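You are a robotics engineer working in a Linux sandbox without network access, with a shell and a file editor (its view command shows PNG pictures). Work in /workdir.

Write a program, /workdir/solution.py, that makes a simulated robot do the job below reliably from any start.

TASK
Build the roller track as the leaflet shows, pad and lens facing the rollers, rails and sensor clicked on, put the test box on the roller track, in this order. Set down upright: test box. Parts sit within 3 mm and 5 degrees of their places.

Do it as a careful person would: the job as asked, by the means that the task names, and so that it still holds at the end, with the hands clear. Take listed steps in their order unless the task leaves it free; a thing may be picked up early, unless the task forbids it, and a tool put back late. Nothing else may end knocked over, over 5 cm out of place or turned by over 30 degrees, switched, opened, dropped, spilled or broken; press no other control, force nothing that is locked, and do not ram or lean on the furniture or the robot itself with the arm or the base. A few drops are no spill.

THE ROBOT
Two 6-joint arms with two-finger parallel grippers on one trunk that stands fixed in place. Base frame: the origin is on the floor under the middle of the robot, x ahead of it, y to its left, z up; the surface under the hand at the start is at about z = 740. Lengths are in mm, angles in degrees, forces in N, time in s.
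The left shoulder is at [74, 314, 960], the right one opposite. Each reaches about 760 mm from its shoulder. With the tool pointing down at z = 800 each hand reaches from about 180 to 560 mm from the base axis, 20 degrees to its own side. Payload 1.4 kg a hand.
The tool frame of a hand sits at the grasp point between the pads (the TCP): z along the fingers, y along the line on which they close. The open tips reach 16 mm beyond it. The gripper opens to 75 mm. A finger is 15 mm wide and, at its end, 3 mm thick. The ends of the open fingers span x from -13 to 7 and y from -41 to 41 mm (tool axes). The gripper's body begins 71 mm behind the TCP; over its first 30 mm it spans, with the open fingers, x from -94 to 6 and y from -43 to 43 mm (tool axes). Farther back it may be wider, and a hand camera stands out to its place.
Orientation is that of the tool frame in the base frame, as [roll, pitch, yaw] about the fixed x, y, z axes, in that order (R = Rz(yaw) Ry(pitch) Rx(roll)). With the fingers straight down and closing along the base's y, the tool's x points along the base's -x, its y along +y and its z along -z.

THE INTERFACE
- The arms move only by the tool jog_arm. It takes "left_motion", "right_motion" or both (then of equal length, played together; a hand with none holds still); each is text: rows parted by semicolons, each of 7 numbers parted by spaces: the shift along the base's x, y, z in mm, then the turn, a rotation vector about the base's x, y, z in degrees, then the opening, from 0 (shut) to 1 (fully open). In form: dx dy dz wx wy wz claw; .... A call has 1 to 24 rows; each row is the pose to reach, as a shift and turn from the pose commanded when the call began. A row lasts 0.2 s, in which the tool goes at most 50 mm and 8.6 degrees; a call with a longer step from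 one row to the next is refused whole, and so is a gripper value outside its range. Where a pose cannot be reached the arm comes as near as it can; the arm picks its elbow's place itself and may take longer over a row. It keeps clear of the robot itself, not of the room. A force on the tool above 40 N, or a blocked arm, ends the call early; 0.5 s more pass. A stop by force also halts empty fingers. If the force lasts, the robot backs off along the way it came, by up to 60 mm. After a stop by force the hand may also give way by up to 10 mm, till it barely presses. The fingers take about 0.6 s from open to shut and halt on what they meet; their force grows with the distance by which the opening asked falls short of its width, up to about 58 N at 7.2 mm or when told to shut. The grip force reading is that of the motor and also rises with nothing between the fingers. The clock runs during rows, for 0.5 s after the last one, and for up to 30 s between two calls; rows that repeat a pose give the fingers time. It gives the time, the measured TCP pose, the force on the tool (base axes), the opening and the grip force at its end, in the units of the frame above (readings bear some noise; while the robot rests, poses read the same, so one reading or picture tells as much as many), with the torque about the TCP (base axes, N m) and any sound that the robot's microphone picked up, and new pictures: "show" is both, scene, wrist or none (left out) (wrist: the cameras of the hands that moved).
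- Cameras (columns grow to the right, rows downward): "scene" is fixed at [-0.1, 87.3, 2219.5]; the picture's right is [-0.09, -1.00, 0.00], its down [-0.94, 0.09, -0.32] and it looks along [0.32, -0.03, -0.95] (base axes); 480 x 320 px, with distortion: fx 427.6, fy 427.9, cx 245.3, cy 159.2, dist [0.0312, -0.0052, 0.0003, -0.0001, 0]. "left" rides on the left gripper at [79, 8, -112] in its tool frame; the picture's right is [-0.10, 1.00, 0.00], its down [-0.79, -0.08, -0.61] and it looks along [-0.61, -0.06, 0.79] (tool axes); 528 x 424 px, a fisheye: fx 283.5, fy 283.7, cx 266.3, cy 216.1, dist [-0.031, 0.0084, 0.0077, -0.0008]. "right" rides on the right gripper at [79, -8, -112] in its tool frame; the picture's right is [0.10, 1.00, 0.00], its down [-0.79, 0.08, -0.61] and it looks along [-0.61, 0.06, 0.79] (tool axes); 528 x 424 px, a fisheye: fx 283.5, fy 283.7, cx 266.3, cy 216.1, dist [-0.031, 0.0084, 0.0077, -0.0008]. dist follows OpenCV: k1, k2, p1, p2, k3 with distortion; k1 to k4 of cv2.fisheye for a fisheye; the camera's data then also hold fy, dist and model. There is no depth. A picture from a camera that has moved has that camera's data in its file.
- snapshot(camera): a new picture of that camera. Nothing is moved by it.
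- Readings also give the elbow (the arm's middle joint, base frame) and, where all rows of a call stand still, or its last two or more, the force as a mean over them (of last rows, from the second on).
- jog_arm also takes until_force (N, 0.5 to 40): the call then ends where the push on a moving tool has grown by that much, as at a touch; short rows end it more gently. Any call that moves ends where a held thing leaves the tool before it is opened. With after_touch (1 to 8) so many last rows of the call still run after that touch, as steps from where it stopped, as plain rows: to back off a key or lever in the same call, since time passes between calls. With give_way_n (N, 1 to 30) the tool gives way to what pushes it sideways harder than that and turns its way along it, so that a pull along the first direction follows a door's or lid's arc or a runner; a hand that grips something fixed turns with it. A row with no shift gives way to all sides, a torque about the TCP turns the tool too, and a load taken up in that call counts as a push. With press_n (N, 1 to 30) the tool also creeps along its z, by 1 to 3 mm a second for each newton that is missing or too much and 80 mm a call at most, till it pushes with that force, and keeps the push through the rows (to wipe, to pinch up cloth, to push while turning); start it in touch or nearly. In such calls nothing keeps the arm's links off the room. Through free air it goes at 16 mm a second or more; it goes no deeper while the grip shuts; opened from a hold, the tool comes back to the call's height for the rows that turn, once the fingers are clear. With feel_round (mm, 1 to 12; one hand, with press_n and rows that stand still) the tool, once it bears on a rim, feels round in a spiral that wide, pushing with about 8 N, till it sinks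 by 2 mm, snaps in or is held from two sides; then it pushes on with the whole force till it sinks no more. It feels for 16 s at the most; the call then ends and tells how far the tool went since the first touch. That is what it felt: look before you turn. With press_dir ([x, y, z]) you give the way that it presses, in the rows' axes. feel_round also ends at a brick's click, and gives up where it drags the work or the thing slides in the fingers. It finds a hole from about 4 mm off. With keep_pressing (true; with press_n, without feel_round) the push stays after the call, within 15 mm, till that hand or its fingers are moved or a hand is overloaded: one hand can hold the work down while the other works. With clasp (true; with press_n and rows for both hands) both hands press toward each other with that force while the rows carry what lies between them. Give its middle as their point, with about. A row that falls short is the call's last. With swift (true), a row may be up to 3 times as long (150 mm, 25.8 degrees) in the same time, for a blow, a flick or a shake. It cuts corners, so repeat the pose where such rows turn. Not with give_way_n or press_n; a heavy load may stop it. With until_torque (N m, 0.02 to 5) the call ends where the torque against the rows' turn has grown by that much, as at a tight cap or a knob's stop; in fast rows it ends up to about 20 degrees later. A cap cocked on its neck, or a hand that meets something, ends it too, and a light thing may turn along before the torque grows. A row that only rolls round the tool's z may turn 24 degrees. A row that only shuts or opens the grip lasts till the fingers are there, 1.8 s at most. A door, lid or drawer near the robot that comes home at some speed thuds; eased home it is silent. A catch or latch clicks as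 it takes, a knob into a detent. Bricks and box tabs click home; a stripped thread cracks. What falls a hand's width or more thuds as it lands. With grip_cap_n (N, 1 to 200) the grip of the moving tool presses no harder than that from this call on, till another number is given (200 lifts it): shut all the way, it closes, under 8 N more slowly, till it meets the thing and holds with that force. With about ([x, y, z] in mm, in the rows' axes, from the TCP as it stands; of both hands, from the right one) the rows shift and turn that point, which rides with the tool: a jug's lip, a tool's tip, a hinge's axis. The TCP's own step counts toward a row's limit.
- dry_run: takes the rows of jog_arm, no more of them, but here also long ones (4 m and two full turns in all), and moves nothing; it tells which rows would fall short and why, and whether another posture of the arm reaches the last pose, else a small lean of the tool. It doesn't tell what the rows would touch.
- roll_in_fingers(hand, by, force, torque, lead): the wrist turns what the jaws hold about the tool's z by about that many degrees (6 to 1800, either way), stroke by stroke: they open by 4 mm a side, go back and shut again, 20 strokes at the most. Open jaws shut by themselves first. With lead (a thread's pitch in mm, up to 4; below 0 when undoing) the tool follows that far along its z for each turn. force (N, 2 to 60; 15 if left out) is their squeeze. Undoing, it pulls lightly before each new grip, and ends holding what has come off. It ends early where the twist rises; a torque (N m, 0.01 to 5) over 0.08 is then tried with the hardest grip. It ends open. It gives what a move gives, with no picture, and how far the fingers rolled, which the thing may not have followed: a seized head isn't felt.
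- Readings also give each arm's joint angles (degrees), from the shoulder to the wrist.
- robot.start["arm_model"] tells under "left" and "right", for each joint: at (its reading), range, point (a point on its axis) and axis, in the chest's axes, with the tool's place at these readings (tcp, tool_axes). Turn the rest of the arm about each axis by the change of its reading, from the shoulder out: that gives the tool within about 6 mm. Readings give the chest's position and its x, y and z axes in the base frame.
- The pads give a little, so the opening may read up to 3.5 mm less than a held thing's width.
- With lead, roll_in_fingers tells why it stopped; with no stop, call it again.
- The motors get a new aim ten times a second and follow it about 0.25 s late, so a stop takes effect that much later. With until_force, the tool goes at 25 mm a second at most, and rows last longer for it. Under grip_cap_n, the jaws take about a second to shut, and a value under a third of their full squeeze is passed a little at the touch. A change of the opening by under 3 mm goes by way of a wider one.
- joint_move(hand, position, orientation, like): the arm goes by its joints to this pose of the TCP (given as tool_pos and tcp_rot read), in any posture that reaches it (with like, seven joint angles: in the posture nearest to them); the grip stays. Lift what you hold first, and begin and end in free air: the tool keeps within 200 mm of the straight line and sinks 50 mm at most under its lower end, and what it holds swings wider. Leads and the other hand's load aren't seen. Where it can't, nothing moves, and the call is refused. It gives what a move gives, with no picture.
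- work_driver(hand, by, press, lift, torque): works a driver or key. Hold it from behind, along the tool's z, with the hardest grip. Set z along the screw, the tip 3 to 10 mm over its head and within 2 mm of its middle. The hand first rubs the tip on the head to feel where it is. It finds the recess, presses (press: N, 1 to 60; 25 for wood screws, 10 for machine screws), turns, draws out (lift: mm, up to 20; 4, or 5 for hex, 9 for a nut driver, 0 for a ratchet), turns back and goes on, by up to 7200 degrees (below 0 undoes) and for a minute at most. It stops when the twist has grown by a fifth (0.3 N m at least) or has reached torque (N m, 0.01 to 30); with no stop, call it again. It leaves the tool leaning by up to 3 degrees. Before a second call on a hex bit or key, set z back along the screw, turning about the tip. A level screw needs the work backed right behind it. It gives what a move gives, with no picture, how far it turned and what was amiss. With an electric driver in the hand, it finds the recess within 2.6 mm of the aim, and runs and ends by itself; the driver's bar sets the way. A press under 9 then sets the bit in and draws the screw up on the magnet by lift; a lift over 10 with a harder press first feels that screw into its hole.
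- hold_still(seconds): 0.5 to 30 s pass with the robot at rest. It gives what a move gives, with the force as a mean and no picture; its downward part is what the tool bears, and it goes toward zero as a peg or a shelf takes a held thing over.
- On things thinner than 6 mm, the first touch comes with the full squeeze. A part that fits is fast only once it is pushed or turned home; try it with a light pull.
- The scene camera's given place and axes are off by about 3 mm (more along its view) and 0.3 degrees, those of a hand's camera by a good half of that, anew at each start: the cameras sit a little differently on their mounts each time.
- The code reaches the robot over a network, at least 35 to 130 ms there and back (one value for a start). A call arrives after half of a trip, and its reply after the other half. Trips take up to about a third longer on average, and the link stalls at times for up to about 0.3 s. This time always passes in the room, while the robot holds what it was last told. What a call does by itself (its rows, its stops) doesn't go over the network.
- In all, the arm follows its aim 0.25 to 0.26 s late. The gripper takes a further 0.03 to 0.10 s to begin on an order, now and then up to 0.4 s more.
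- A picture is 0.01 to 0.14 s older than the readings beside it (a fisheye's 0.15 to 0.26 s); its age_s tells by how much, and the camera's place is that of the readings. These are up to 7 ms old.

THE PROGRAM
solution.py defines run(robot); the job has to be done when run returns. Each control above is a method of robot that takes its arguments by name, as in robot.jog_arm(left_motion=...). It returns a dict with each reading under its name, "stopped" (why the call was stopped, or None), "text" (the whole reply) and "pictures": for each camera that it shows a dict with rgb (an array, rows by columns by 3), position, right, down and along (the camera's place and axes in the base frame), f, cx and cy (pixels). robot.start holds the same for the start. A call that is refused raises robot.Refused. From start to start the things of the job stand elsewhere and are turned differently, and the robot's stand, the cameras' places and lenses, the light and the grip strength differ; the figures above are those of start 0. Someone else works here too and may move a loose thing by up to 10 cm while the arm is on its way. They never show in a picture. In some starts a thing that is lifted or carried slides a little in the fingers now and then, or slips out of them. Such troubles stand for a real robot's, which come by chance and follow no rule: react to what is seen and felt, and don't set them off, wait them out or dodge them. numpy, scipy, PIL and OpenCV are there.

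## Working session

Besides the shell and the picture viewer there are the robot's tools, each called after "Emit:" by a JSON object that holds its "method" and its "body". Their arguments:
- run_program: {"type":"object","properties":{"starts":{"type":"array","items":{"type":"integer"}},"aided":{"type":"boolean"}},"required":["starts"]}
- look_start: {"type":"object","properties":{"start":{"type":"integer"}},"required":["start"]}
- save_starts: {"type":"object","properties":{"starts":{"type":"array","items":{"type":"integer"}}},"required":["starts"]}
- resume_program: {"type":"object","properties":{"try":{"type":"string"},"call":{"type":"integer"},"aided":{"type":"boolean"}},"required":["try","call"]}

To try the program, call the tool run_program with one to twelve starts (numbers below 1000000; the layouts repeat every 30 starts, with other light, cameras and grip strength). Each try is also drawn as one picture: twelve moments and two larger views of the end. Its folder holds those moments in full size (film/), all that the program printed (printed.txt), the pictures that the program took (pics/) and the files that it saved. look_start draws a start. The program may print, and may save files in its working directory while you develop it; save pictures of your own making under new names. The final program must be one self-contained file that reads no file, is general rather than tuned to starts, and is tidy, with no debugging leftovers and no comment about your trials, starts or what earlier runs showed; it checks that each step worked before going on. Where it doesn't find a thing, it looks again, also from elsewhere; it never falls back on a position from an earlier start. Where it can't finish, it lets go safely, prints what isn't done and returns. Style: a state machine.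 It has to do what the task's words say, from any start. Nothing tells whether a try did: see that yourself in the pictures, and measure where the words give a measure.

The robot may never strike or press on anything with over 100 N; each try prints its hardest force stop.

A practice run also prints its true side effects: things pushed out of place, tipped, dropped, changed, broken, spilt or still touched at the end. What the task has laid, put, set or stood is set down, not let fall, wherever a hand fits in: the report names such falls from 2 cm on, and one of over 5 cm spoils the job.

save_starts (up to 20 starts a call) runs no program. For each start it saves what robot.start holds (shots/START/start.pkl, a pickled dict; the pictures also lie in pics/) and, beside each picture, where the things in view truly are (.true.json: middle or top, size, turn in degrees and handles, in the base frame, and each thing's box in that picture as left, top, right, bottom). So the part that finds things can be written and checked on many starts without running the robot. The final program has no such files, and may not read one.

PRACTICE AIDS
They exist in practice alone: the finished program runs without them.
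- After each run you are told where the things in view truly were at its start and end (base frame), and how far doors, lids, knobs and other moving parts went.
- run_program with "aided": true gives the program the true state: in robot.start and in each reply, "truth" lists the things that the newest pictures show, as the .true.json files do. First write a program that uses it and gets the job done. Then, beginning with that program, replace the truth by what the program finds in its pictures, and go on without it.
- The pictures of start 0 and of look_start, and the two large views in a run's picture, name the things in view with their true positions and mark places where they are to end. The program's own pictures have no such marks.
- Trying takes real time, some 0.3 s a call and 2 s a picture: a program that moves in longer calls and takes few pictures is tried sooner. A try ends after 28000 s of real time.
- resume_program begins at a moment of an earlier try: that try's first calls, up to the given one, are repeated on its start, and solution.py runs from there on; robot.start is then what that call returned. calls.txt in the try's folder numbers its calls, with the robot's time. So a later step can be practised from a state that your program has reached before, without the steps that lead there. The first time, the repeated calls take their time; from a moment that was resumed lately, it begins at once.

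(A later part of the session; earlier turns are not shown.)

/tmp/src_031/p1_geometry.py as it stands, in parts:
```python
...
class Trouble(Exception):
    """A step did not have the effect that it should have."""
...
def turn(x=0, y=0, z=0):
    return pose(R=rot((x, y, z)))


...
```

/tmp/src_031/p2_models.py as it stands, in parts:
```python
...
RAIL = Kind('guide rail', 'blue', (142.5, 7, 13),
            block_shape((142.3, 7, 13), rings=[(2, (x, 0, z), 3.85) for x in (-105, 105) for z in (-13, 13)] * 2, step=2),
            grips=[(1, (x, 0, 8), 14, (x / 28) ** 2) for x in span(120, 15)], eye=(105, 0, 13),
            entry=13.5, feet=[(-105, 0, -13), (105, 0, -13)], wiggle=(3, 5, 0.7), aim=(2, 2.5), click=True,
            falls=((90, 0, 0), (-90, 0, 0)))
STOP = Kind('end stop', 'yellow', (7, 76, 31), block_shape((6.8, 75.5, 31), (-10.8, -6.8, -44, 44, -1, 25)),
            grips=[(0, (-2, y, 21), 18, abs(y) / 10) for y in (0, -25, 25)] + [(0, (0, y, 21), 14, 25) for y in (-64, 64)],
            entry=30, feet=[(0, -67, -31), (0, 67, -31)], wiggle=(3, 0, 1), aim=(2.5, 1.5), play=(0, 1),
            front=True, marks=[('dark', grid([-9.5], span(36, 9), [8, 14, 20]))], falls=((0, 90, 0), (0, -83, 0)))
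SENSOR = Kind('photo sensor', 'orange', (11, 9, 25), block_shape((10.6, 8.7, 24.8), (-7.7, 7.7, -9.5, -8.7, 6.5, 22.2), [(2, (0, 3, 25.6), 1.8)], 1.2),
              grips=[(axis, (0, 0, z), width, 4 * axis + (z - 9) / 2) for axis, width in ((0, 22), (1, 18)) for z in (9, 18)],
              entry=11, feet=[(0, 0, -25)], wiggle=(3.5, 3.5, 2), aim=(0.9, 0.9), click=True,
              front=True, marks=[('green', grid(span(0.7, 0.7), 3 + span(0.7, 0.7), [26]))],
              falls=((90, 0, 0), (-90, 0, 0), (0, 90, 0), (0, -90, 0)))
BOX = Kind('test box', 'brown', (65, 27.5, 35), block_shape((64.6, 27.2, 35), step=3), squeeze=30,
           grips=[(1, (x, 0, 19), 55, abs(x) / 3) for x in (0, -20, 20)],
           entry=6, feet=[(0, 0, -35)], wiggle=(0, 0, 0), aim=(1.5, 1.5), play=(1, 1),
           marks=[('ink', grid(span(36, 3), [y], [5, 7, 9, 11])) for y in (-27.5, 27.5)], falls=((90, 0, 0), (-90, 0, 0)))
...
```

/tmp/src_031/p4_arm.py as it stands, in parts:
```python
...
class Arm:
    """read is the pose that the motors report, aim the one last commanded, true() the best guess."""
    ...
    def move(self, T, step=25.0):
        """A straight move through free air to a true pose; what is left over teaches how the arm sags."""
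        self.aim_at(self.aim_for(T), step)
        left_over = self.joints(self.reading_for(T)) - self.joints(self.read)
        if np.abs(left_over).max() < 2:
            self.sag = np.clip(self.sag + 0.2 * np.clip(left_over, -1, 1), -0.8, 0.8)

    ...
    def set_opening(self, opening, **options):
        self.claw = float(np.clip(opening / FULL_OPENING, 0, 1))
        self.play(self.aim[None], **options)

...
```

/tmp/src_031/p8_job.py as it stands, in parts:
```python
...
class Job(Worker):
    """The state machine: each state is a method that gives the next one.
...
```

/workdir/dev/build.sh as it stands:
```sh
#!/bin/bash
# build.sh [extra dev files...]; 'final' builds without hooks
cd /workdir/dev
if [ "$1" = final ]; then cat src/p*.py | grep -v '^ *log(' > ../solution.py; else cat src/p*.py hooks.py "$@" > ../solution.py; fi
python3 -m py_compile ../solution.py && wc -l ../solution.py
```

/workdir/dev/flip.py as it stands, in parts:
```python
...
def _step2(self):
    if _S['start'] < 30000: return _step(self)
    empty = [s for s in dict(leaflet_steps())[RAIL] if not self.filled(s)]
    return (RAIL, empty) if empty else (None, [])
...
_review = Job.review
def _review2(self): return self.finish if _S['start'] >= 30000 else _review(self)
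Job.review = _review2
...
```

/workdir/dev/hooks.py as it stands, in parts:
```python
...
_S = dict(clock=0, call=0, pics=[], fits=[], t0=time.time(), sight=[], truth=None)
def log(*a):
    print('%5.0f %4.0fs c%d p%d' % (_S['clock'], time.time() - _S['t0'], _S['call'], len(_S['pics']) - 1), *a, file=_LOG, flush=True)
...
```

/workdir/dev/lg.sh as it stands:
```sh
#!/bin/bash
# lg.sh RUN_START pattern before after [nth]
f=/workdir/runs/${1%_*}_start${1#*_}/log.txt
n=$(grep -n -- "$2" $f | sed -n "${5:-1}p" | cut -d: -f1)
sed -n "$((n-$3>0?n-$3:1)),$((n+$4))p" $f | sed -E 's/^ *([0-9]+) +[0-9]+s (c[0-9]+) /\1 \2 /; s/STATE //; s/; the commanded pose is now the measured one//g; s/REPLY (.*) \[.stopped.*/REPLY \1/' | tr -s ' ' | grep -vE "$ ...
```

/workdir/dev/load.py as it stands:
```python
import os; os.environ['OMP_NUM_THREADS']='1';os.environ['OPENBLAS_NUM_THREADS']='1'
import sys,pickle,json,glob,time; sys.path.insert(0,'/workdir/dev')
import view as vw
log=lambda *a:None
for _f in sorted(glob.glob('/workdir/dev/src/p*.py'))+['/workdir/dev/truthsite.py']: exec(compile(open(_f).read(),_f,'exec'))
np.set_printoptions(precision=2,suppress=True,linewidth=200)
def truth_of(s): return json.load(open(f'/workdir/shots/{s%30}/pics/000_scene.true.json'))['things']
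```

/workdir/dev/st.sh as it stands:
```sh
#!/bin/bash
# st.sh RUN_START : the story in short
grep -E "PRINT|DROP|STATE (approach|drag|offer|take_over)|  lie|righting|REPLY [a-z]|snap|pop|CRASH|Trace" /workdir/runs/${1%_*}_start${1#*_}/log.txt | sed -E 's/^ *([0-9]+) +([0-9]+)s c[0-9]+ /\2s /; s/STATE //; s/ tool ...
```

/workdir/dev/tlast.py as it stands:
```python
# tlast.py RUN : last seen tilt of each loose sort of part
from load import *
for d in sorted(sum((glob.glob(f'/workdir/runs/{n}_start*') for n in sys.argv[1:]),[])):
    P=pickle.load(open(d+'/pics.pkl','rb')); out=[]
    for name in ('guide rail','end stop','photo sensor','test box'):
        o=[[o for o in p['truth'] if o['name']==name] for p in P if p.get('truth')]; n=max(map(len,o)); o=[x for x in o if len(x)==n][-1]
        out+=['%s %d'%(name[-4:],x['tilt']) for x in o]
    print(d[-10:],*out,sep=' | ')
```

```bash
cd /workdir/dev; python3 tlast.py 031; for d in /workdir/runs/031_*; do echo -n "${d##*start}:$(grep -c 'heard.*snap' $d/log.txt)/$(grep -c 'heard.*pop' $d/log.txt) "; done; echo; for s in 30044 30055 30050; do echo == $s;  X='righting|offer|take_over' ./st.sh 031_$s | cut -c1-100; done; python3 pp.py 031_30044:7:raw 031_30044:14:raw
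```

```text
1_start143 | rail 0 | rail 0 | stop 0 | nsor 0 |  box 0
1_start144 | rail 0 | rail 0 | stop 0 | nsor 0 |  box 0
1_start145 | rail 0 | rail 0 | stop 0 | nsor 0 |  box 0
1_start146 | rail 0 | rail 0 | stop 0 | nsor 0 |  box 0
1_start147 | rail 0 | rail 0 | stop 0 | nsor 0 |  box 0
1_start148 | rail 0 | rail 0 | stop 0 | nsor 0 |  box 0
1_start149 | rail 0 | rail 0 | stop 0 | nsor 0 |  box 0
start30044 | rail 0 | rail 0 | stop 0 | nsor 0 |  box 0
start30050 | rail 0 | rail 0 | stop 0 | nsor 0 |  box 0
start30055 | rail 0 | rail 0 | stop 0 | nsor 0 |  box 0
143:3/0 144:3/0 145:3/0 146:3/0 147:3/0 148:3/0 149:3/0 30044:2/0 30050:2/0 30055:2/0 
== 30044
81s p4 approach guide rail left seat [330. 57.3 753.] [527. 14.3 811.]
125s p6 DROP guide rail 38.0729823671537
131s p6 PRINT bring: dropped guide rail
175s p7 lie [-1. -0.2 0.] [295.2 60.4 747.] 2.43 2.43
189s p7 approach guide rail left via [295.2 60.4 747.] [300. 0. 950.]
236s p10 approach guide rail right via [299.1 2.6 947.1] [299.1 2.6 947.1]
321s p14 lie [0. 0. 1.] [304.1 -86. 753.] 2.48 2.38
322s p14 approach guide rail right seat [304.1 -86. 753.] [527. 14.3 811.]
402s p20 heard: snap']
416s p21 approach guide rail left seat [252. 104.3 753.] [393. 14.4 811.]
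501s p28 heard: snap']
517s p29 PRINT Not done: track roller, track roller, track roller, track roller, track roller, track
== 30055
108s p4 approach photo sensor right via [528.7 -2.4 765.] [352.3 -135.4 765.]
175s p8 approach guide rail left seat [342.3 106.6 753.] [569.3 64.6 811.]
203s p10 DROP guide rail 38.73785929473321
208s p10 PRINT bring: dropped guide rail
252s p11 lie [0. 0. 1.] [348.6 120.1 753.] 2.44 2.34
253s p11 approach guide rail left seat [348.6 120.1 753.] [569.3 64.6 811.]
346s p18 heard: snap']
357s p19 approach guide rail left seat [280.3 49.6 753.] [435.3 64.5 811.]
491s p30 PRINT find_pins: the rail does not find its pins
559s p35 heard: snap']
576s p36 PRINT Not done: track roller, track roller, track roller, track roller, track roller, track
== 30050
92s p4 approach guide rail left seat [293.5 101.5 753.] [525.5 64.3 811.]
129s p6 DROP guide rail 53.17670419925443
133s p6 PRINT bring: dropped guide rail
174s p7 lie [-1. 0.1 0.] [270.9 128.4 747.] 2.40 2.39
189s p7 approach guide rail left via [270.9 128.4 747.] [300. 0. 950.]
231s p10 approach guide rail right via [301.9 1.5 945.] [301.9 1.5 945.]
326s p16 lie [0. 0. 1.] [304.7 -38.7 753.] 2.48 2.38
327s p16 approach guide rail left seat [304.7 -38.7 753.] [525.5 64.3 811.]
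420s p22 heard: snap']
433s p23 approach guide rail left seat [228.5 76.5 753.] [391.5 64.8 811.]
501s p29 heard: snap']
519s p30 PRINT Not done: track roller, track roller, track roller, track roller, track roller, track
```

```bash
cd /workdir/dev; X='colour|fit n' ./lg.sh 031_147 'frame is not seen' 3 40 | cut -c1-140 | head -30; echo; X='colour|fit n' ./lg.sh 031_147 'box is not' 22 1| cut -c1-140; echo; X='colour|fit n' ./lg.sh 031_149 'box is not' 30 40 | cut -c1-140 | head -36
```

```text
142 c92 p21 PRINT bring: the frame is not seen
142 c92 p21 recover
146 c93 p21 bring
148 c96 p22 feet [-11.9 -17.4 85.2] [-12.5 -17.6 77.9] turn [-3.1 1.8 0.2]
148 c96 p22 align
152 c99 p23 feet [-3.8 -5.2 42.1] [-3.3 -5.3 38.7] turn [-1.5 0.8 -0.2]
158 c103 p24 feet [ 1.1 1.3 25.2] [ 1.1 1.3 26.4] turn [ 0.5 -0.4 -0. ]
161 c106 p25 feet [ 1.2 0.8 27. ] [ 0.8 0.8 27.2] turn [ 0.1 -0.3 0.2]
161 c106 p25 push_home
165 c109 p26 feet [-0.4 0.6 0.6] [-0. 0.6 -0.3] turn [-0.4 -0.2 -0.2]
165 c109 p26 release
169 c112 p26 verify
170 c114 p27 judge
170 c114 p27 seated [0. 0.2 0. 0. 0. 0. ]
170 c114 p27 choose
170 c114 p27 approach track roller left seat [478. 256.1 766. ] [455.5 -39.2 783.5] tool [ 0.1 0.2 -1. ] [ 0.3 -0.1 -1. ] grasp [0. 0. 3.] [
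177 c117 p28 grasp

601 c401 p97 feet [-0.9 1.2 6.7] turn [0.4 0.1 0.1]
601 c401 p97 push_home
605 c404 p98 feet [-1.5 2.4 -0.3] turn [0.6 0.3 0. ]
611 c408 p99 feet [ 0.7 -0.4 -0.7] turn [0.4 0.1 0. ]
611 c408 p99 release
615 c411 p99 verify
616 c413 p100 judge
616 c413 p100 seated [-2.5 -1. -0.4 -0.2 0.3 0.6]
616 c413 p100 PRINT The test box is not in its place.
616 c413 p100 choose

1005 c427 p100 feet [ 0.9 -1.8 4.9] turn [-0.7 -0.3 -0.1]
1008 c430 p101 feet [-0.3 -1.2 6.9] turn [-0.5 0.1 0.2]
1008 c430 p101 push_home
1013 c433 p102 feet [ 0.4 -2.1 -0.9] turn [-0.5 0.1 -0.2]
1019 c437 p103 feet [ 0.9 -1.2 -0.7] turn [-0.4 -0. -0.3]
1024 c441 p104 feet [ 0.9 -0.2 -0.7] turn [-0.5 -0. -0.1]
1024 c441 p104 release
1029 c444 p104 verify
1030 c446 p105 judge
1030 c446 p105 seated [ 0.5 2.4 0.4 -0.1 -0.2 0. ]
1030 c446 p105 PRINT The test box is not in its place.
1030 c446 p105 choose
1030 c446 p105 approach test box left seat [412.4 109.8 831.4] [410.1 110.3 831. ] tool [-0. -0. -1.] [ 0. 0. -1.] grasp [ 0. 0. 19.] [ 0. 0
1035 c449 p106 grasp
1040 c453 p107 hover [-0.4 0.4 -3.4 -0.5 -0.3 0. ]
1043 c454 p107 down [-1. 1.1 -1.9 -0.3 -0.3 -0.1]
1046 c456 p107 bring
1049 c459 p108 feet [ 0.5 -0.3 37.4] turn [ 0.2 0. -0.1]
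1049 c459 p108 align
1055 c463 p109 feet [-1.1 1. 7.9] turn [ 0.4 0. -0. ]
1055 c463 p109 push_home
1060 c466 p110 feet [ 0. 2.5 -2. ] turn [ 0.5 -0.1 -0.1]
1065 c470 p111 feet [-0.7 1.5 -1.9] turn [ 0.6 -0.1 -0.2]
1071 c474 p112 feet [-0.1 1. -1.9] turn [ 0.6 -0.1 -0.1]
1071 c474 p112 release
```

```bash
cd /workdir/runs; grep -hE 'PRINT (grasp|bring|align|push_home|offer|find_p|click|set_d).*(grip is|left the tool|not seen in the hand)' 0{1,2,3}*/log.txt | sed -E 's/.*PRINT //; s/stopped in row.*: the held/held/; s/; the comm.*//; s/is [1-9][0-9.]* mm/is N mm/' | sort | uniq -c | sort -rn | head -30; grep -lE 'PRINT.*(grip is 0.*not 25)' */log.txt; ls -d */ | wc -l
```

```text
     56 bring: the track roller is not seen in the hand
     22 bring: the guide rail is not seen in the hand
     13 push_home: the track roller is not seen in the hand
      6 grasp: the grip is 0.0 mm wide, not 14
      6 bring: the test box is not seen in the hand
      5 bring: the photo sensor is not seen in the hand
      3 grasp: the grip is 0.1 mm wide, not 14
      3 bring: the end stop is not seen in the hand
      2 grasp: the right arm stopped: held thing left the tool
      2 grasp: the grip is N mm wide, not 55
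      2 grasp: the grip is 0.2 mm wide, not 14
      2 bring: the right arm stopped: held thing left the tool
      1 set_down: the right arm stopped: held thing left the tool
      1 push_home: the brake roller is not seen in the hand
      1 offer: the right arm stopped: held thing left the tool
      1 offer: the guide rail is not seen in the hand
      1 grasp: the grip is N mm wide, not 26
      1 grasp: the grip is N mm wide, not 18
      1 grasp: the grip is 0.3 mm wide, not 18
      1 grasp: the grip is 0.2 mm wide, not 18
      1 grasp: the grip is 0.1 mm wide, not 26
      1 grasp: the grip is 0.0 mm wide, not 26
      1 grasp: the grip is 0.0 mm wide, not 18
      1 bring: the left arm stopped: held thing left the tool
      1 align: the track roller is not seen in the hand
148
```

```bash
cd /workdir/dev; cat > carry.py <<'EOF'


# practice scenario (starts from 31000): two parts slip out somewhere on their way
_bring3, _play, _fallen = Job.bring, Arm.play, Job.find_fallen
def _bring4(self):
    t = self.move.thing
    if _S['start'] >= 31000 and not t.kind.round:
        todo = _S.setdefault('todo', [[RAIL, STOP], [RAIL, SENSOR], [STOP, BOX], [SENSOR, BOX], [RAIL, BOX], [STOP, SENSOR]][_S['start'] % 6])
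        if t.kind in todo and self.move.seat is not None: todo.remove(t.kind); _S['cut'] = self.move
    return _bring3(self)
_bring4.__name__ = 'bring'
Job.bring = _bring4
def _play2(self, aims, **k):
    m = _S.pop('cut', None)
    if not m: return _play(self, aims, **k)
    n = int(np.clip(np.random.default_rng(_S['start'] + len(_S['todo'])).uniform(0.1, 0.9) * len(aims), 1, len(aims) - 1)); log('DROP', m.thing.kind.name, n, len(aims))
    _play(self, aims[:n]); self.claw = (m.width + 7) / 75; _play(self, aims[n:n + 2]); self.set_opening(m.width + 12)
    self.opening = 0 if m.thing.kind is BOX else self.opening
    raise Trouble('dropped ' + m.thing.kind.name)
Arm.play = _play2
def _fallen2(self, view, thing):
    _fallen(self, view, thing)
    if 30000 <= _S['start'] < 31000 and 'flipped' not in _S: _S['flipped'] = 1; thing.T = thing.T @ turn(x=180)
Job.find_fallen = _fallen2
EOF
sed -i "s/_S\['start'\] < 30000/not 30000 <= _S['start'] < 31000/; s/if _S\['start'\] >= 30000 else/if 30000 <= _S['start'] < 31000 else/" flip.py; grep -n "start" flip.py | cut -c1-140; ./build.sh flip.py carry.py
```

```text
6:    if not 30000 <= _S['start'] < 31000: return _step(self)
11:def _review2(self): return self.finish if 30000 <= _S['start'] < 31000 else _review(self)
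15:    if not 30000 <= _S['start'] < 31000 or t.kind is not RAIL or 'let' in _S: return _bring(self)
16:    _S['let'] = 1; rnd = np.random.default_rng(_S['start'] * 7 + 1)
2601 ../solution.py
```

Emit:
{"method": "run_program", "body": {"starts": [30044,30050,31020,31021,31022,31023,31030,31031,31034,31035], "aided": true}}

```text
start 30044: the program ran to its end; ended at 268 s after 134 calls; force stops 0; side effects: none; picture: runs/032_start30044/film.png
truly, at the start (base frame, mm): track roller middle [414.0, 314.0, 766.0], turned -168.0 degrees; track roller middle [455.0, 323.0, 766.0], turned -168.0 degrees; track roller middle [537.0, 340.0, 766.0], turned -168.0 degrees; track roller middle [578.0, 349.0, 766.0], turned -168.0 degrees; track roller middle [619.0, 357.0, 766.0], turned -168.0 degrees; brake roller middle [496.0, 332.0, 766.0], turned -168.0 degrees; track roller middle [660.0, 366.0, 766.0], turned -168.0 degrees; end stop middle [569.0, -292.0, 771.0], turned -92.0 degrees; guide rail middle [248.0, 99.0, 753.0], turned -91.0 degrees; guide rail middle [326.0, 53.0, 753.0], turned -87.0 degrees; photo sensor middle [594.0, -196.0, 765.0], turned -171.0 degrees; test box middle [360.0, -306.0, 775.0], turned 69.0 degrees; roller track top [455.0, 9.0, 796.0], turned -90.0 degrees; roller cradle middle [536.0, 340.0, 754.0], turned -78.0 degrees
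truly, at the end (base frame, mm): track roller middle [414.0, 314.0, 766.0], turned -168.0 degrees; track roller middle [455.0, 323.0, 766.0], turned -168.0 degrees; track roller middle [537.0, 340.0, 766.0], turned -168.0 degrees; track roller middle [578.0, 349.0, 766.0], turned -168.0 degrees; track roller middle [619.0, 357.0, 766.0], turned -168.0 degrees; brake roller middle [496.0, 332.0, 766.0], turned -168.0 degrees; track roller middle [660.0, 366.0, 766.0], turned -168.0 degrees; end stop middle [569.0, -292.0, 771.0], turned -92.0 degrees; guide rail middle [388.0, 9.0, 811.0], turned -90.0 degrees; guide rail middle [522.0, 9.0, 811.0], turned 90.0 degrees; photo sensor middle [594.0, -196.0, 765.0], turned -171.0 degrees; test box middle [360.0, -306.0, 775.0], turned 69.0 degrees; roller track top [455.0, 9.0, 796.0], turned -90.0 degrees
bring: dropped guide rail
Not done: track roller, track roller, track roller, track roller, track roller, track roller, brake roller, en

start 30050: the program ran to its end; ended at 520 s after 259 calls; force stops 0; side effects: none; picture: runs/032_start30050/film.png
truly, at the start (base frame, mm): track roller middle [298.0, 452.0, 766.0], turned 155.0 degrees; track roller middle [336.0, 434.0, 766.0], turned 155.0 degrees; track roller middle [412.0, 398.0, 766.0], turned 155.0 degrees; track roller middle [450.0, 381.0, 766.0], turned 155.0 degrees; track roller middle [489.0, 363.0, 766.0], turned 155.0 degrees; brake roller middle [374.0, 416.0, 766.0], turned 155.0 degrees; track roller middle [527.0, 345.0, 766.0], turned 155.0 degrees; end stop middle [445.0, -366.0, 771.0], turned 127.0 degrees; guide rail middle [227.0, 69.0, 753.0], turned 92.0 degrees; guide rail middle [290.0, 92.0, 753.0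], turned -100.0 degrees; photo sensor middle [262.0, -323.0, 765.0], turned 90.0 degrees; test box middle [433.0, -242.0, 775.0], turned 170.0 degrees; roller track top [455.0, 59.0, 796.0], turned -90.0 degrees; roller cradle middle [412.0, 399.0, 754.0], turned -115.0 degrees
truly, at the end (base frame, mm): track roller middle [298.0, 452.0, 766.0], turned 155.0 degrees; track roller middle [336.0, 434.0, 766.0], turned 155.0 degrees; track roller middle [412.0, 398.0, 766.0], turned 155.0 degrees; track roller middle [450.0, 381.0, 766.0], turned 155.0 degrees; track roller middle [489.0, 363.0, 766.0], turned 155.0 degrees; brake roller middle [374.0, 416.0, 766.0], turned 155.0 degrees; track roller middle [527.0, 345.0, 766.0], turned 155.0 degrees; end stop middle [445.0, -366.0, 771.0], turned 127.0 degrees; guide rail middle [522.0, 59.0, 811.0], turned 90.0 degrees; guide rail middle [388.0, 59.0, 811.0], turned 90.0 degrees; photo sensor middle [262.0, -323.0, 765.0], turned 90.0 degrees; test box middle [433.0, -242.0, 775.0], turned 170.0 degrees; roller track top [455.0, 59.0, 796.0], turned -90.0 degrees; roller cradle middle [412.0, 399.0, 754.0], turned -115.0 degrees
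bring: dropped guide rail
The guide rail is not in its place.
Not done: track roller, track roller, track roller, track roller, track roller, track roller, brake roller, en

start 31020: the program ran to its end; ended at 1110 s after 552 calls; force stops 0; side effects: none; picture: runs/032_start31020/film.png
truly, at the start (base frame, mm): track roller middle [408.0, 396.0, 766.0], turned 180.0 degrees; track roller middle [450.0, 396.0, 766.0], turned 180.0 degrees; track roller middle [534.0, 396.0, 766.0], turned 180.0 degrees; track roller middle [576.0, 396.0, 766.0], turned 180.0 degrees; track roller middle [618.0, 396.0, 766.0], turned 180.0 degrees; brake roller middle [492.0, 396.0, 766.0], turned 180.0 degrees; track roller middle [660.0, 396.0, 766.0], turned 180.0 degrees; end stop middle [537.0, -377.0, 771.0], turned -88.0 degrees; guide rail middle [301.0, -61.0, 753.0], turned -100.0 degrees; guide rail middle [378.0, -21.0, 753.0], turned -85.0 degrees; photo sensor middle [531.0, -167.0, 765.0], turned -114.0 degrees; test box middle [373.0, -326.0, 775.0], turned -161.0 degrees; roller track top [505.0, 59.0, 796.0], turned -90.0 degrees; roller cradle middle [533.0, 396.0, 754.0], turned -90.0 degrees
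truly, at the end (base frame, mm): track roller middle [504.0, -67.0, 784.0], turned -90.0 degrees; track roller middle [505.0, 17.0, 784.0], turned -90.0 degrees; track roller middle [504.0, 59.0, 784.0], turned 90.0 degrees; track roller middle [505.0, 101.0, 784.0], turned 90.0 degrees; track roller middle [504.0, 143.0, 784.0], turned 90.0 degrees; brake roller middle [503.0, -25.0, 784.0], turned 90.0 degrees; track roller middle [503.0, 185.0, 784.0], turned -90.0 degrees; end stop middle [505.0, -101.0, 799.0], turned -90.0 degrees; guide rail middle [438.0, 59.0, 811.0], turned -90.0 degrees; guide rail middle [572.0, 59.0, 811.0], turned -90.0 degrees; photo sensor middle [605.0, -4.0, 823.0], turned -89.0 degrees; test box middle [507.0, 57.0, 831.0], turned -90.0 degrees
bring: dropped guide rail
bring: dropped end stop
The track is built and the test box is on it.

start 31021: the program ran to its end; ended at 824 s after 454 calls; force stops 0; side effects: none; picture: runs/032_start31021/film.png
truly, at the start (base frame, mm): track roller middle [355.0, 254.0, 766.0], turned -153.0 degrees; track roller middle [392.0, 273.0, 766.0], turned -153.0 degrees; track roller middle [467.0, 311.0, 766.0], turned -153.0 degrees; track roller middle [504.0, 331.0, 766.0], turned -153.0 degrees; track roller middle [541.0, 350.0, 766.0], turned -153.0 degrees; brake roller middle [429.0, 292.0, 766.0], turned -153.0 degrees; track roller middle [579.0, 369.0, 766.0], turned -153.0 degrees; end stop middle [597.0, -441.0, 771.0], turned -117.0 degrees; guide rail middle [292.0, -11.0, 753.0], turned 103.0 degrees; guide rail middle [213.0, -123.0, 753.0], turned -90.0 degrees; photo sensor middle [317.0, -238.0, 765.0], turned -38.0 degrees; test box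 middle [345.0, -405.0, 775.0], turned 113.0 degrees; roller track top [455.0, -41.0, 796.0], turned -90.0 degrees; roller cradle middle [466.0, 311.0, 754.0], turned -63.0 degrees
truly, at the end (base frame, mm): track roller middle [454.0, -167.0, 784.0], turned -90.0 degrees; track roller middle [454.0, -83.0, 784.0], turned -90.0 degrees; track roller middle [454.0, -41.0, 784.0], turned -90.0 degrees; track roller middle [454.0, 1.0, 784.0], turned -90.0 degrees; track roller middle [456.0, 43.0, 784.0], turned -90.0 degrees; brake roller middle [453.0, -125.0, 784.0], turned -90.0 degrees; track roller middle [454.0, 85.0, 784.0], turned -90.0 degrees; end stop middle [457.0, -200.0, 799.0], turned -90.0 degrees; guide rail middle [522.0, -41.0, 811.0], turned 90.0 degrees; guide rail middle [388.0, -41.0, 811.0], turned -90.0 degrees; photo sensor middle [555.0, -104.0, 823.0], turned -90.0 degrees; test box middle [456.0, -40.0, 831.0], turned -90.0 degrees; roller track top [455.0, -41.0, 796.0], turned -90.0 degrees
bring: dropped guide rail
bring: dropped photo sensor
The track is built and the test box is on it.

start 31022: the program ran to its end; ended at 1481 s after 728 calls; force stops 0; side effects: none; picture: runs/032_start31022/film.png
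truly, at the start (base frame, mm): track roller middle [375.0, 442.0, 766.0], turned 173.0 degrees; track roller middle [417.0, 437.0, 766.0], turned 173.0 degrees; track roller middle [500.0, 427.0, 766.0], turned 173.0 degrees; track roller middle [542.0, 422.0, 766.0], turned 173.0 degrees; track roller middle [584.0, 417.0, 766.0], turned 173.0 degrees; brake roller middle [458.0, 432.0, 766.0], turned 173.0 degrees; track roller middle [625.0, 412.0, 766.0], turned 173.0 degrees; end stop middle [754.0, -204.0, 771.0], turned -119.0 degrees; guide rail middle [347.0, 89.0, 753.0], turned -95.0 degrees; guide rail middle [437.0, 109.0, 753.0], turned -89.0 degrees; photo sensor middle [548.0, -211.0, 765.0], turned 97.0 degrees; test box middle [416.0, -203.0, 775.0], turned -104.0 degrees; roller track top [555.0, 109.0, 796.0], turned -90.0 degrees; roller cradle middle [499.0, 427.0, 754.0], turned -97.0 degrees
truly, at the end (base frame, mm): track roller middle [554.0, -17.0, 784.0], turned -90.0 degrees; track roller middle [555.0, 66.0, 784.0], turned 90.0 degrees; track roller middle [554.0, 109.0, 784.0], turned -90.0 degrees; track roller middle [554.0, 150.0, 784.0], turned 90.0 degrees; track roller middle [554.0, 193.0, 784.0], turned 90.0 degrees; brake roller middle [553.0, 25.0, 784.0], turned 90.0 degrees; track roller middle [556.0, 235.0, 784.0], turned 90.0 degrees; end stop middle [557.0, -50.0, 799.0], turned -90.0 degrees; guide rail middle [622.0, 109.0, 811.0], turned -90.0 degrees; guide rail middle [488.0, 109.0, 811.0], turned -90.0 degrees; photo sensor middle [655.0, 46.0, 823.0], turned -89.0 degrees; test box middle [555.0, 110.0, 831.0], turned 90.0 degrees
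bring: dropped end stop
bring: dropped test box
The track is built and the test box is on it.

start 31023: the program ran to its end; ended at 1027 s after 503 calls; force stops 0; side effects: none; picture: runs/032_start31023/film.png
truly, at the start (base frame, mm): track roller middle [276.0, 257.0, 766.0], turned -173.0 degrees; track roller middle [318.0, 261.0, 766.0], turned -173.0 degrees; track roller middle [401.0, 271.0, 766.0], turned -173.0 degrees; track roller middle [443.0, 276.0, 766.0], turned -173.0 degrees; track roller middle [484.0, 281.0, 766.0], turned -173.0 degrees; brake roller middle [359.0, 266.0, 766.0], turned -173.0 degrees; track roller middle [526.0, 285.0, 766.0], turned -173.0 degrees; end stop middle [559.0, -302.0, 771.0], turned -64.0 degrees; guide rail middle [248.0, -70.0, 753.0], turned 73.0 degrees; guide rail middle [316.0, 148.0, 753.0], turned 178.0 degrees; photo sensor middle [278.0, -421.0, 765.0], turned 57.0 degrees; test box middle [265.0, -296.0, 775.0], turned 163.0 degrees; roller track top [405.0, -41.0, 796.0], turned -90.0 degrees; roller cradle middle [400.0, 271.0, 754.0], turned -83.0 degrees
truly, at the end (base frame, mm): track roller middle [406.0, 85.0, 784.0], turned -90.0 degrees; track roller middle [405.0, -41.0, 784.0], turned -90.0 degrees; track roller middle [404.0, 1.0, 784.0], turned -90.0 degrees; track roller middle [404.0, -167.0, 784.0], turned -90.0 degrees; track roller middle [404.0, -83.0, 784.0], turned -90.0 degrees; brake roller middle [403.0, -125.0, 784.0], turned -90.0 degrees; track roller middle [404.0, 43.0, 784.0], turned -90.0 degrees; end stop middle [406.0, -200.0, 799.0], turned -90.0 degrees; guide rail middle [472.0, -41.0, 811.0], turned 90.0 degrees; guide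 rail middle [338.0, -41.0, 811.0], turned 90.0 degrees; photo sensor middle [505.0, -104.0, 823.0], turned -90.0 degrees; test box middle [407.0, -40.0, 831.0], turned -90.0 degrees
bring: dropped photo sensor
bring: dropped test box
The track is built and the test box is on it.

start 31030: the program ran to its end; ended at 982 s after 522 calls; force stops 0; side effects: none; picture: runs/032_start31030/film.png
truly, at the start (base frame, mm): track roller middle [395.0, 388.0, 766.0], turned -158.0 degrees; track roller middle [434.0, 403.0, 766.0], turned -158.0 degrees; track roller middle [512.0, 435.0, 766.0], turned -158.0 degrees; track roller middle [551.0, 450.0, 766.0], turned -158.0 degrees; track roller middle [590.0, 466.0, 766.0], turned -158.0 degrees; brake roller middle [473.0, 419.0, 766.0], turned -158.0 degrees; track roller middle [629.0, 481.0, 766.0], turned -158.0 degrees; end stop middle [463.0, -184.0, 771.0], turned 16.0 degrees; guide rail middle [305.0, -14.0, 753.0], turned -92.0 degrees; guide rail middle [369.0, 80.0, 753.0], turned -92.0 degrees; photo sensor middle [650.0, 37.0, 765.0], turned 175.0 degrees; test box middle [473.0, -366.0, 775.0], turned 163.0 degrees; roller track top [505.0, 109.0, 796.0], turned -90.0 degrees; roller cradle middle [511.0, 434.0, 754.0], turned -68.0 degrees
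truly, at the end (base frame, mm): track roller middle [505.0, -17.0, 784.0], turned -90.0 degrees; track roller middle [504.0, 67.0, 784.0], turned -90.0 degrees; track roller middle [505.0, 109.0, 784.0], turned -90.0 degrees; track roller middle [505.0, 151.0, 784.0], turned 90.0 degrees; track roller middle [506.0, 193.0, 784.0], turned -90.0 degrees; brake roller middle [503.0, 25.0, 784.0], turned -90.0 degrees; track roller middle [507.0, 235.0, 784.0], turned 90.0 degrees; end stop middle [505.0, -50.0, 799.0], turned -90.0 degrees; guide rail middle [572.0, 109.0, 811.0], turned -90.0 degrees; guide rail middle [438.0, 109.0, 811.0], turned -90.0 degrees; photo sensor middle [605.0, 46.0, 823.0], turned -89.0 degrees; test box middle [507.0, 109.0, 831.0], turned -90.0 degrees
bring: dropped guide rail
grasp: the grip is 0.0 mm wide, not 14
bring: dropped test box
The track is built and the test box is on it.

start 31031: the program ran to its end; ended at 1151 s after 531 calls; force stops 0; side effects: none; picture: runs/032_start31031/film.png
truly, at the start (base frame, mm): track roller middle [392.0, 365.0, 766.0], turned 157.0 degrees; track roller middle [430.0, 348.0, 766.0], turned 157.0 degrees; track roller middle [507.0, 315.0, 766.0], turned 157.0 degrees; track roller middle [546.0, 298.0, 766.0], turned 157.0 degrees; track roller middle [584.0, 281.0, 766.0], turned 157.0 degrees; brake roller middle [469.0, 331.0, 766.0], turned 157.0 degrees; track roller middle [623.0, 265.0, 766.0], turned 157.0 degrees; end stop middle [528.0, 13.0, 771.0], turned 7.0 degrees; guide rail middle [306.0, -7.0, 753.0], turned -91.0 degrees; guide rail middle [370.0, -65.0, 753.0], turned 78.0 degrees; photo sensor middle [532.0, -282.0, 765.0], turned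 -139.0 degrees; test box middle [580.0, -441.0, 775.0], turned -1.0 degrees; roller track top [505.0, 9.0, 796.0], turned -90.0 degrees; roller cradle middle [507.0, 315.0, 754.0], turned -113.0 degrees
truly, at the end (base frame, mm): track roller middle [504.0, -117.0, 784.0], turned -90.0 degrees; track roller middle [504.0, -33.0, 784.0], turned -90.0 degrees; track roller middle [504.0, 9.0, 784.0], turned 90.0 degrees; track roller middle [504.0, 51.0, 784.0], turned -90.0 degrees; track roller middle [504.0, 93.0, 784.0], turned 90.0 degrees; brake roller middle [503.0, -75.0, 784.0], turned 90.0 degrees; track roller middle [506.0, 135.0, 784.0], turned 90.0 degrees; end stop middle [506.0, -150.0, 799.0], turned -90.0 degrees; guide rail middle [572.0, 9.0, 811.0], turned -90.0 degrees; guide rail middle [438.0, 9.0, 811.0], turned 90.0 degrees; photo sensor middle [605.0, -54.0, 823.0], turned -91.0 degrees; test box middle [505.0, 6.0, 831.0], turned 90.0 degrees
bring: dropped end stop
bring: dropped photo sensor
inspect: the photo sensor is not where it fell
inspect: the photo sensor is not where it fell
inspect: the photo sensor is not where it fell
inspect: the photo sensor is not where it fell
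The track is built and the test box is on it.

start 31034: the program ran to its end; ended at 761 s after 416 calls; force stops 0; side effects: none; picture: runs/032_start31034/film.png
truly, at the start (base frame, mm): track roller middle [414.0, 314.0, 766.0], turned -168.0 degrees; track roller middle [455.0, 323.0, 766.0], turned -168.0 degrees; track roller middle [537.0, 340.0, 766.0], turned -168.0 degrees; track roller middle [578.0, 349.0, 766.0], turned -168.0 degrees; track roller middle [619.0, 357.0, 766.0], turned -168.0 degrees; brake roller middle [496.0, 332.0, 766.0], turned -168.0 degrees; track roller middle [660.0, 366.0, 766.0], turned -168.0 degrees; end stop middle [569.0, -292.0, 771.0], turned -92.0 degrees; guide rail middle [248.0, 99.0, 753.0], turned -91.0 degrees; guide rail middle [326.0, 53.0, 753.0], turned -87.0 degrees; photo sensor middle [594.0, -196.0, 765.0], turned -171.0 degrees; test box middle [360.0, -306.0, 775.0], turned 69.0 degrees; roller track top [455.0, 9.0, 796.0], turned -90.0 degrees; roller cradle middle [536.0, 340.0, 754.0], turned -78.0 degrees
truly, at the end (base frame, mm): track roller middle [454.0, -117.0, 784.0], turned -90.0 degrees; track roller middle [454.0, -33.0, 784.0], turned -90.0 degrees; track roller middle [453.0, 9.0, 784.0], turned -90.0 degrees; track roller middle [454.0, 51.0, 784.0], turned -90.0 degrees; track roller middle [455.0, 93.0, 784.0], turned 90.0 degrees; brake roller middle [453.0, -75.0, 784.0], turned -90.0 degrees; track roller middle [455.0, 135.0, 784.0], turned 90.0 degrees; end stop middle [454.0, -150.0, 799.0], turned -90.0 degrees; guide rail middle [388.0, 9.0, 811.0], turned -90.0 degrees; guide rail middle [522.0, 9.0, 811.0], turned -90.0 degrees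; photo sensor middle [555.0, -54.0, 823.0], turned -92.0 degrees; test box middle [455.0, 8.0, 831.0], turned 90.0 degrees; roller track top [455.0, 9.0, 796.0], turned -90.0 degrees
bring: dropped end stop
bring: dropped test box
The track is built and the test box is on it.

start 31035: the program ran to its end; ended at 1038 s after 563 calls; force stops 0; side effects: none; picture: runs/032_start31035/film.png
truly, at the start (base frame, mm): track roller middle [378.0, 332.0, 766.0], turned -171.0 degrees; track roller middle [420.0, 338.0, 766.0], turned -171.0 degrees; track roller middle [503.0, 351.0, 766.0], turned -171.0 degrees; track roller middle [544.0, 357.0, 766.0], turned -171.0 degrees; track roller middle [586.0, 364.0, 766.0], turned -171.0 degrees; brake roller middle [461.0, 344.0, 766.0], turned -171.0 degrees; track roller middle [627.0, 370.0, 766.0], turned -171.0 degrees; end stop middle [493.0, 45.0, 771.0], turned -14.0 degrees; guide rail middle [282.0, -2.0, 753.0], turned 82.0 degrees; guide rail middle [352.0, 77.0, 753.0], turned -92.0 degrees; photo sensor middle [297.0, -330.0, 765.0], turned 104.0 degrees; test box middle [395.0, -338.0, 775.0], turned -39.0 degrees; roller track top [505.0, 9.0, 796.0], turned -90.0 degrees; roller cradle middle [502.0, 351.0, 754.0], turned -81.0 degrees
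truly, at the end (base frame, mm): track roller middle [504.0, -117.0, 784.0], turned -90.0 degrees; track roller middle [504.0, -33.0, 784.0], turned -90.0 degrees; track roller middle [503.0, 9.0, 784.0], turned -90.0 degrees; track roller middle [504.0, 51.0, 784.0], turned -90.0 degrees; track roller middle [504.0, 93.0, 784.0], turned -90.0 degrees; brake roller middle [503.0, -75.0, 784.0], turned -90.0 degrees; track roller middle [504.0, 135.0, 784.0], turned 90.0 degrees; end stop middle [504.0, -150.0, 799.0], turned -90.0 degrees; guide rail middle [438.0, 9.0, 811.0], turned 90.0 degrees; guide rail middle [572.0, 9.0, 811.0], turned -90.0 degrees; photo sensor middle [605.0, -54.0, 823.0], turned -89.0 degrees; test box middle [504.0, 9.0, 831.0], turned -90.0 degrees
bring: dropped photo sensor
bring: dropped test box
The track is built and the test box is on it.
```

```bash
cd /workdir/dev; rm -rf /tmp/src_032; cp -r src /tmp/src_032; python3 tlast.py 032; for d in /workdir/runs/032_*; do echo -n "${d##*start}:$(grep -c 'heard.*snap' $d/log.txt)/$(grep -c 'heard.*pop' $d/log.txt) "; done; echo; X='righting|offer|take_over' ./st.sh 032_30050 | cut -c1-100 | tail -22; for s in 31020 31031; do X='colour|fit n' ./lg.sh 032_$s 'END' 22 0 | grep -E 'feet|seated|judge|verify' | tail -6; done
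```

```text
start30044 | rail 0 | rail 0 | stop 0 | nsor 0 |  box 0
start30050 | rail 0 | rail 0 | stop 0 | nsor 0 |  box 0
start31020 | rail 0 | rail 0 | stop 0 | nsor 0 |  box 0
start31021 | rail 0 | rail 0 | stop 0 | nsor 0 |  box 0
start31022 | rail 0 | rail 0 | stop 0 | nsor 0 |  box 0
start31023 | rail 0 | rail 0 | stop 0 | nsor 0 |  box 0
start31030 | rail 0 | rail 0 | stop 0 | nsor 0 |  box 0
start31031 | rail 0 | rail 0 | stop 0 | nsor 0 |  box 0
start31034 | rail 0 | rail 0 | stop 0 | nsor 0 |  box 0
start31035 | rail 0 | rail 0 | stop 0 | nsor 0 |  box 0
30044:2/0 30050:2/0 31020:3/0 31021:3/0 31022:4/1 31023:3/0 31030:3/0 31031:3/0 31034:3/0 31035:3/0 
92s p4 approach guide rail left seat [293.5 101.5 753.] [525.5 64.3 811.]
136s p6 approach guide rail left seat [293.8 146.7 753.] [525.5 64.3 811.]
166s p8 approach guide rail left seat [301.5 185.4 753.] [525.5 64.3 811.]
194s p10 DROP guide rail 53.17670419925443
199s p10 PRINT bring: dropped guide rail
232s p11 lie [-1. 0.1 0.] [275.1 206.7 747.] 2.45 2.45
239s p11 approach guide rail left via [275.1 206.7 747.] [300. 0. 950.]
280s p14 approach guide rail right via [298.6 2.3 946.6] [298.6 2.3 946.6]
360s p18 lie [0. 0. 1.] [304.1 -83.2 753.] 2.48 2.38
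360s p18 approach guide rail left seat [304.1 -83.2 753.] [525.5 64.3 811.]
508s p27 PRINT The guide rail is not in its place.
519s p27 approach guide rail left via [525.6 63.6 809.3] [558.5 514.5 762.1]
607s p31 lie [0.5 0.9 0.] [545.2 508.8 747.] 2.39 2.37
616s p31 approach guide rail left via [545.2 508.8 747.] [380. -0. 950.]
666s p35 approach guide rail right via [376.6 0.6 946.2] [376.6 0.6 946.2]
758s p39 lie [0. 0. 1.] [305.8 -34.2 753.] 2.46 2.36
759s p39 approach guide rail left seat [228.5 76.5 753.] [525.5 64.3 811.]
844s p44 heard: snap']
856s p45 approach guide rail right seat [305.8 -34.2 753.] [391.5 64.8 811.]
944s p51 heard: snap']
962s p52 PRINT Not done: track roller, track roller, track roller, track roller, track roller, track
1075 c535 p126 feet [-2.3 0.2 0.2] turn [ 0.5 0.4 -0.3]
1081 c539 p127 feet [-0.4 -1.4 -0.2] turn [ 0.4 0.1 -0.1]
1086 c542 p127 verify
1102 c550 p129 judge
1102 c550 p129 seated [-1.1 -1.8 -0.4 0.1 -0.1 -0.1]
1120 c516 p118 feet [-0.8 1.3 -0.3] turn [0.2 0.2 0. ]
1126 c520 p119 feet [ 0.2 0.8 -0.2] turn [ 0.7 -0. -0. ]
1130 c523 p119 verify
1144 c529 p121 judge
1144 c529 p121 seated [-2.3 0.4 3.1 -0.1 0.3 0.2]
```

```bash
cd /workdir/dev; ls; cat build.sh; wc -l src/*; ls /workdir/runs | tail -5
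```

```text
aided.py
all.pkl
base0.py
build.sh
carry.py
dbg1.py
drop.py
e.py
e1.py
e2.py
e3.py
e4.py
e5.py
e6.py
ed.py
fitall.py
fitframe.py
flip.py
frame.pkl
hooks.py
kin.py
kin0.py
leaf.pkl
lg.sh
load.py
m.py
old_p7_job.py
part.sh
pp.py
q.py
show.py
slip.py
src
st.sh
t.py
t1.py
t10.py
t2.py
t3.py
t4.py
t5.py
t6.py
t7.py
t8.py
t9.py
tdrops.py
tend.py
tf3.py
tfall.py
tfall2.py
tfeet.py
tfirst.py
tfront.py
tgrey.py
thand.py
tlast.py
tlie.py
topple.py
tplan.py
troller.py
truthsite.py
tset.py
tsurvey.py
view.py
vis.py
x1.py
#!/bin/bash
# build.sh [extra dev files...]; 'final' builds without hooks
cd /workdir/dev
if [ "$1" = final ]; then cat src/p*.py | grep -v '^ *log(' > ../solution.py; else cat src/p*.py hooks.py "$@" > ../solution.py; fi
python3 -m py_compile ../solution.py && wc -l ../solution.py
   201 src/p1_geometry.py
   298 src/p2_models.py
   193 src/p3_vision.py
   190 src/p4_arm.py
   546 src/p5_planner.py
   307 src/p6_survey.py
   266 src/p7_worker.py
   483 src/p8_job.py
  2484 total
032_start31023
032_start31030
032_start31031
032_start31034
032_start31035
```

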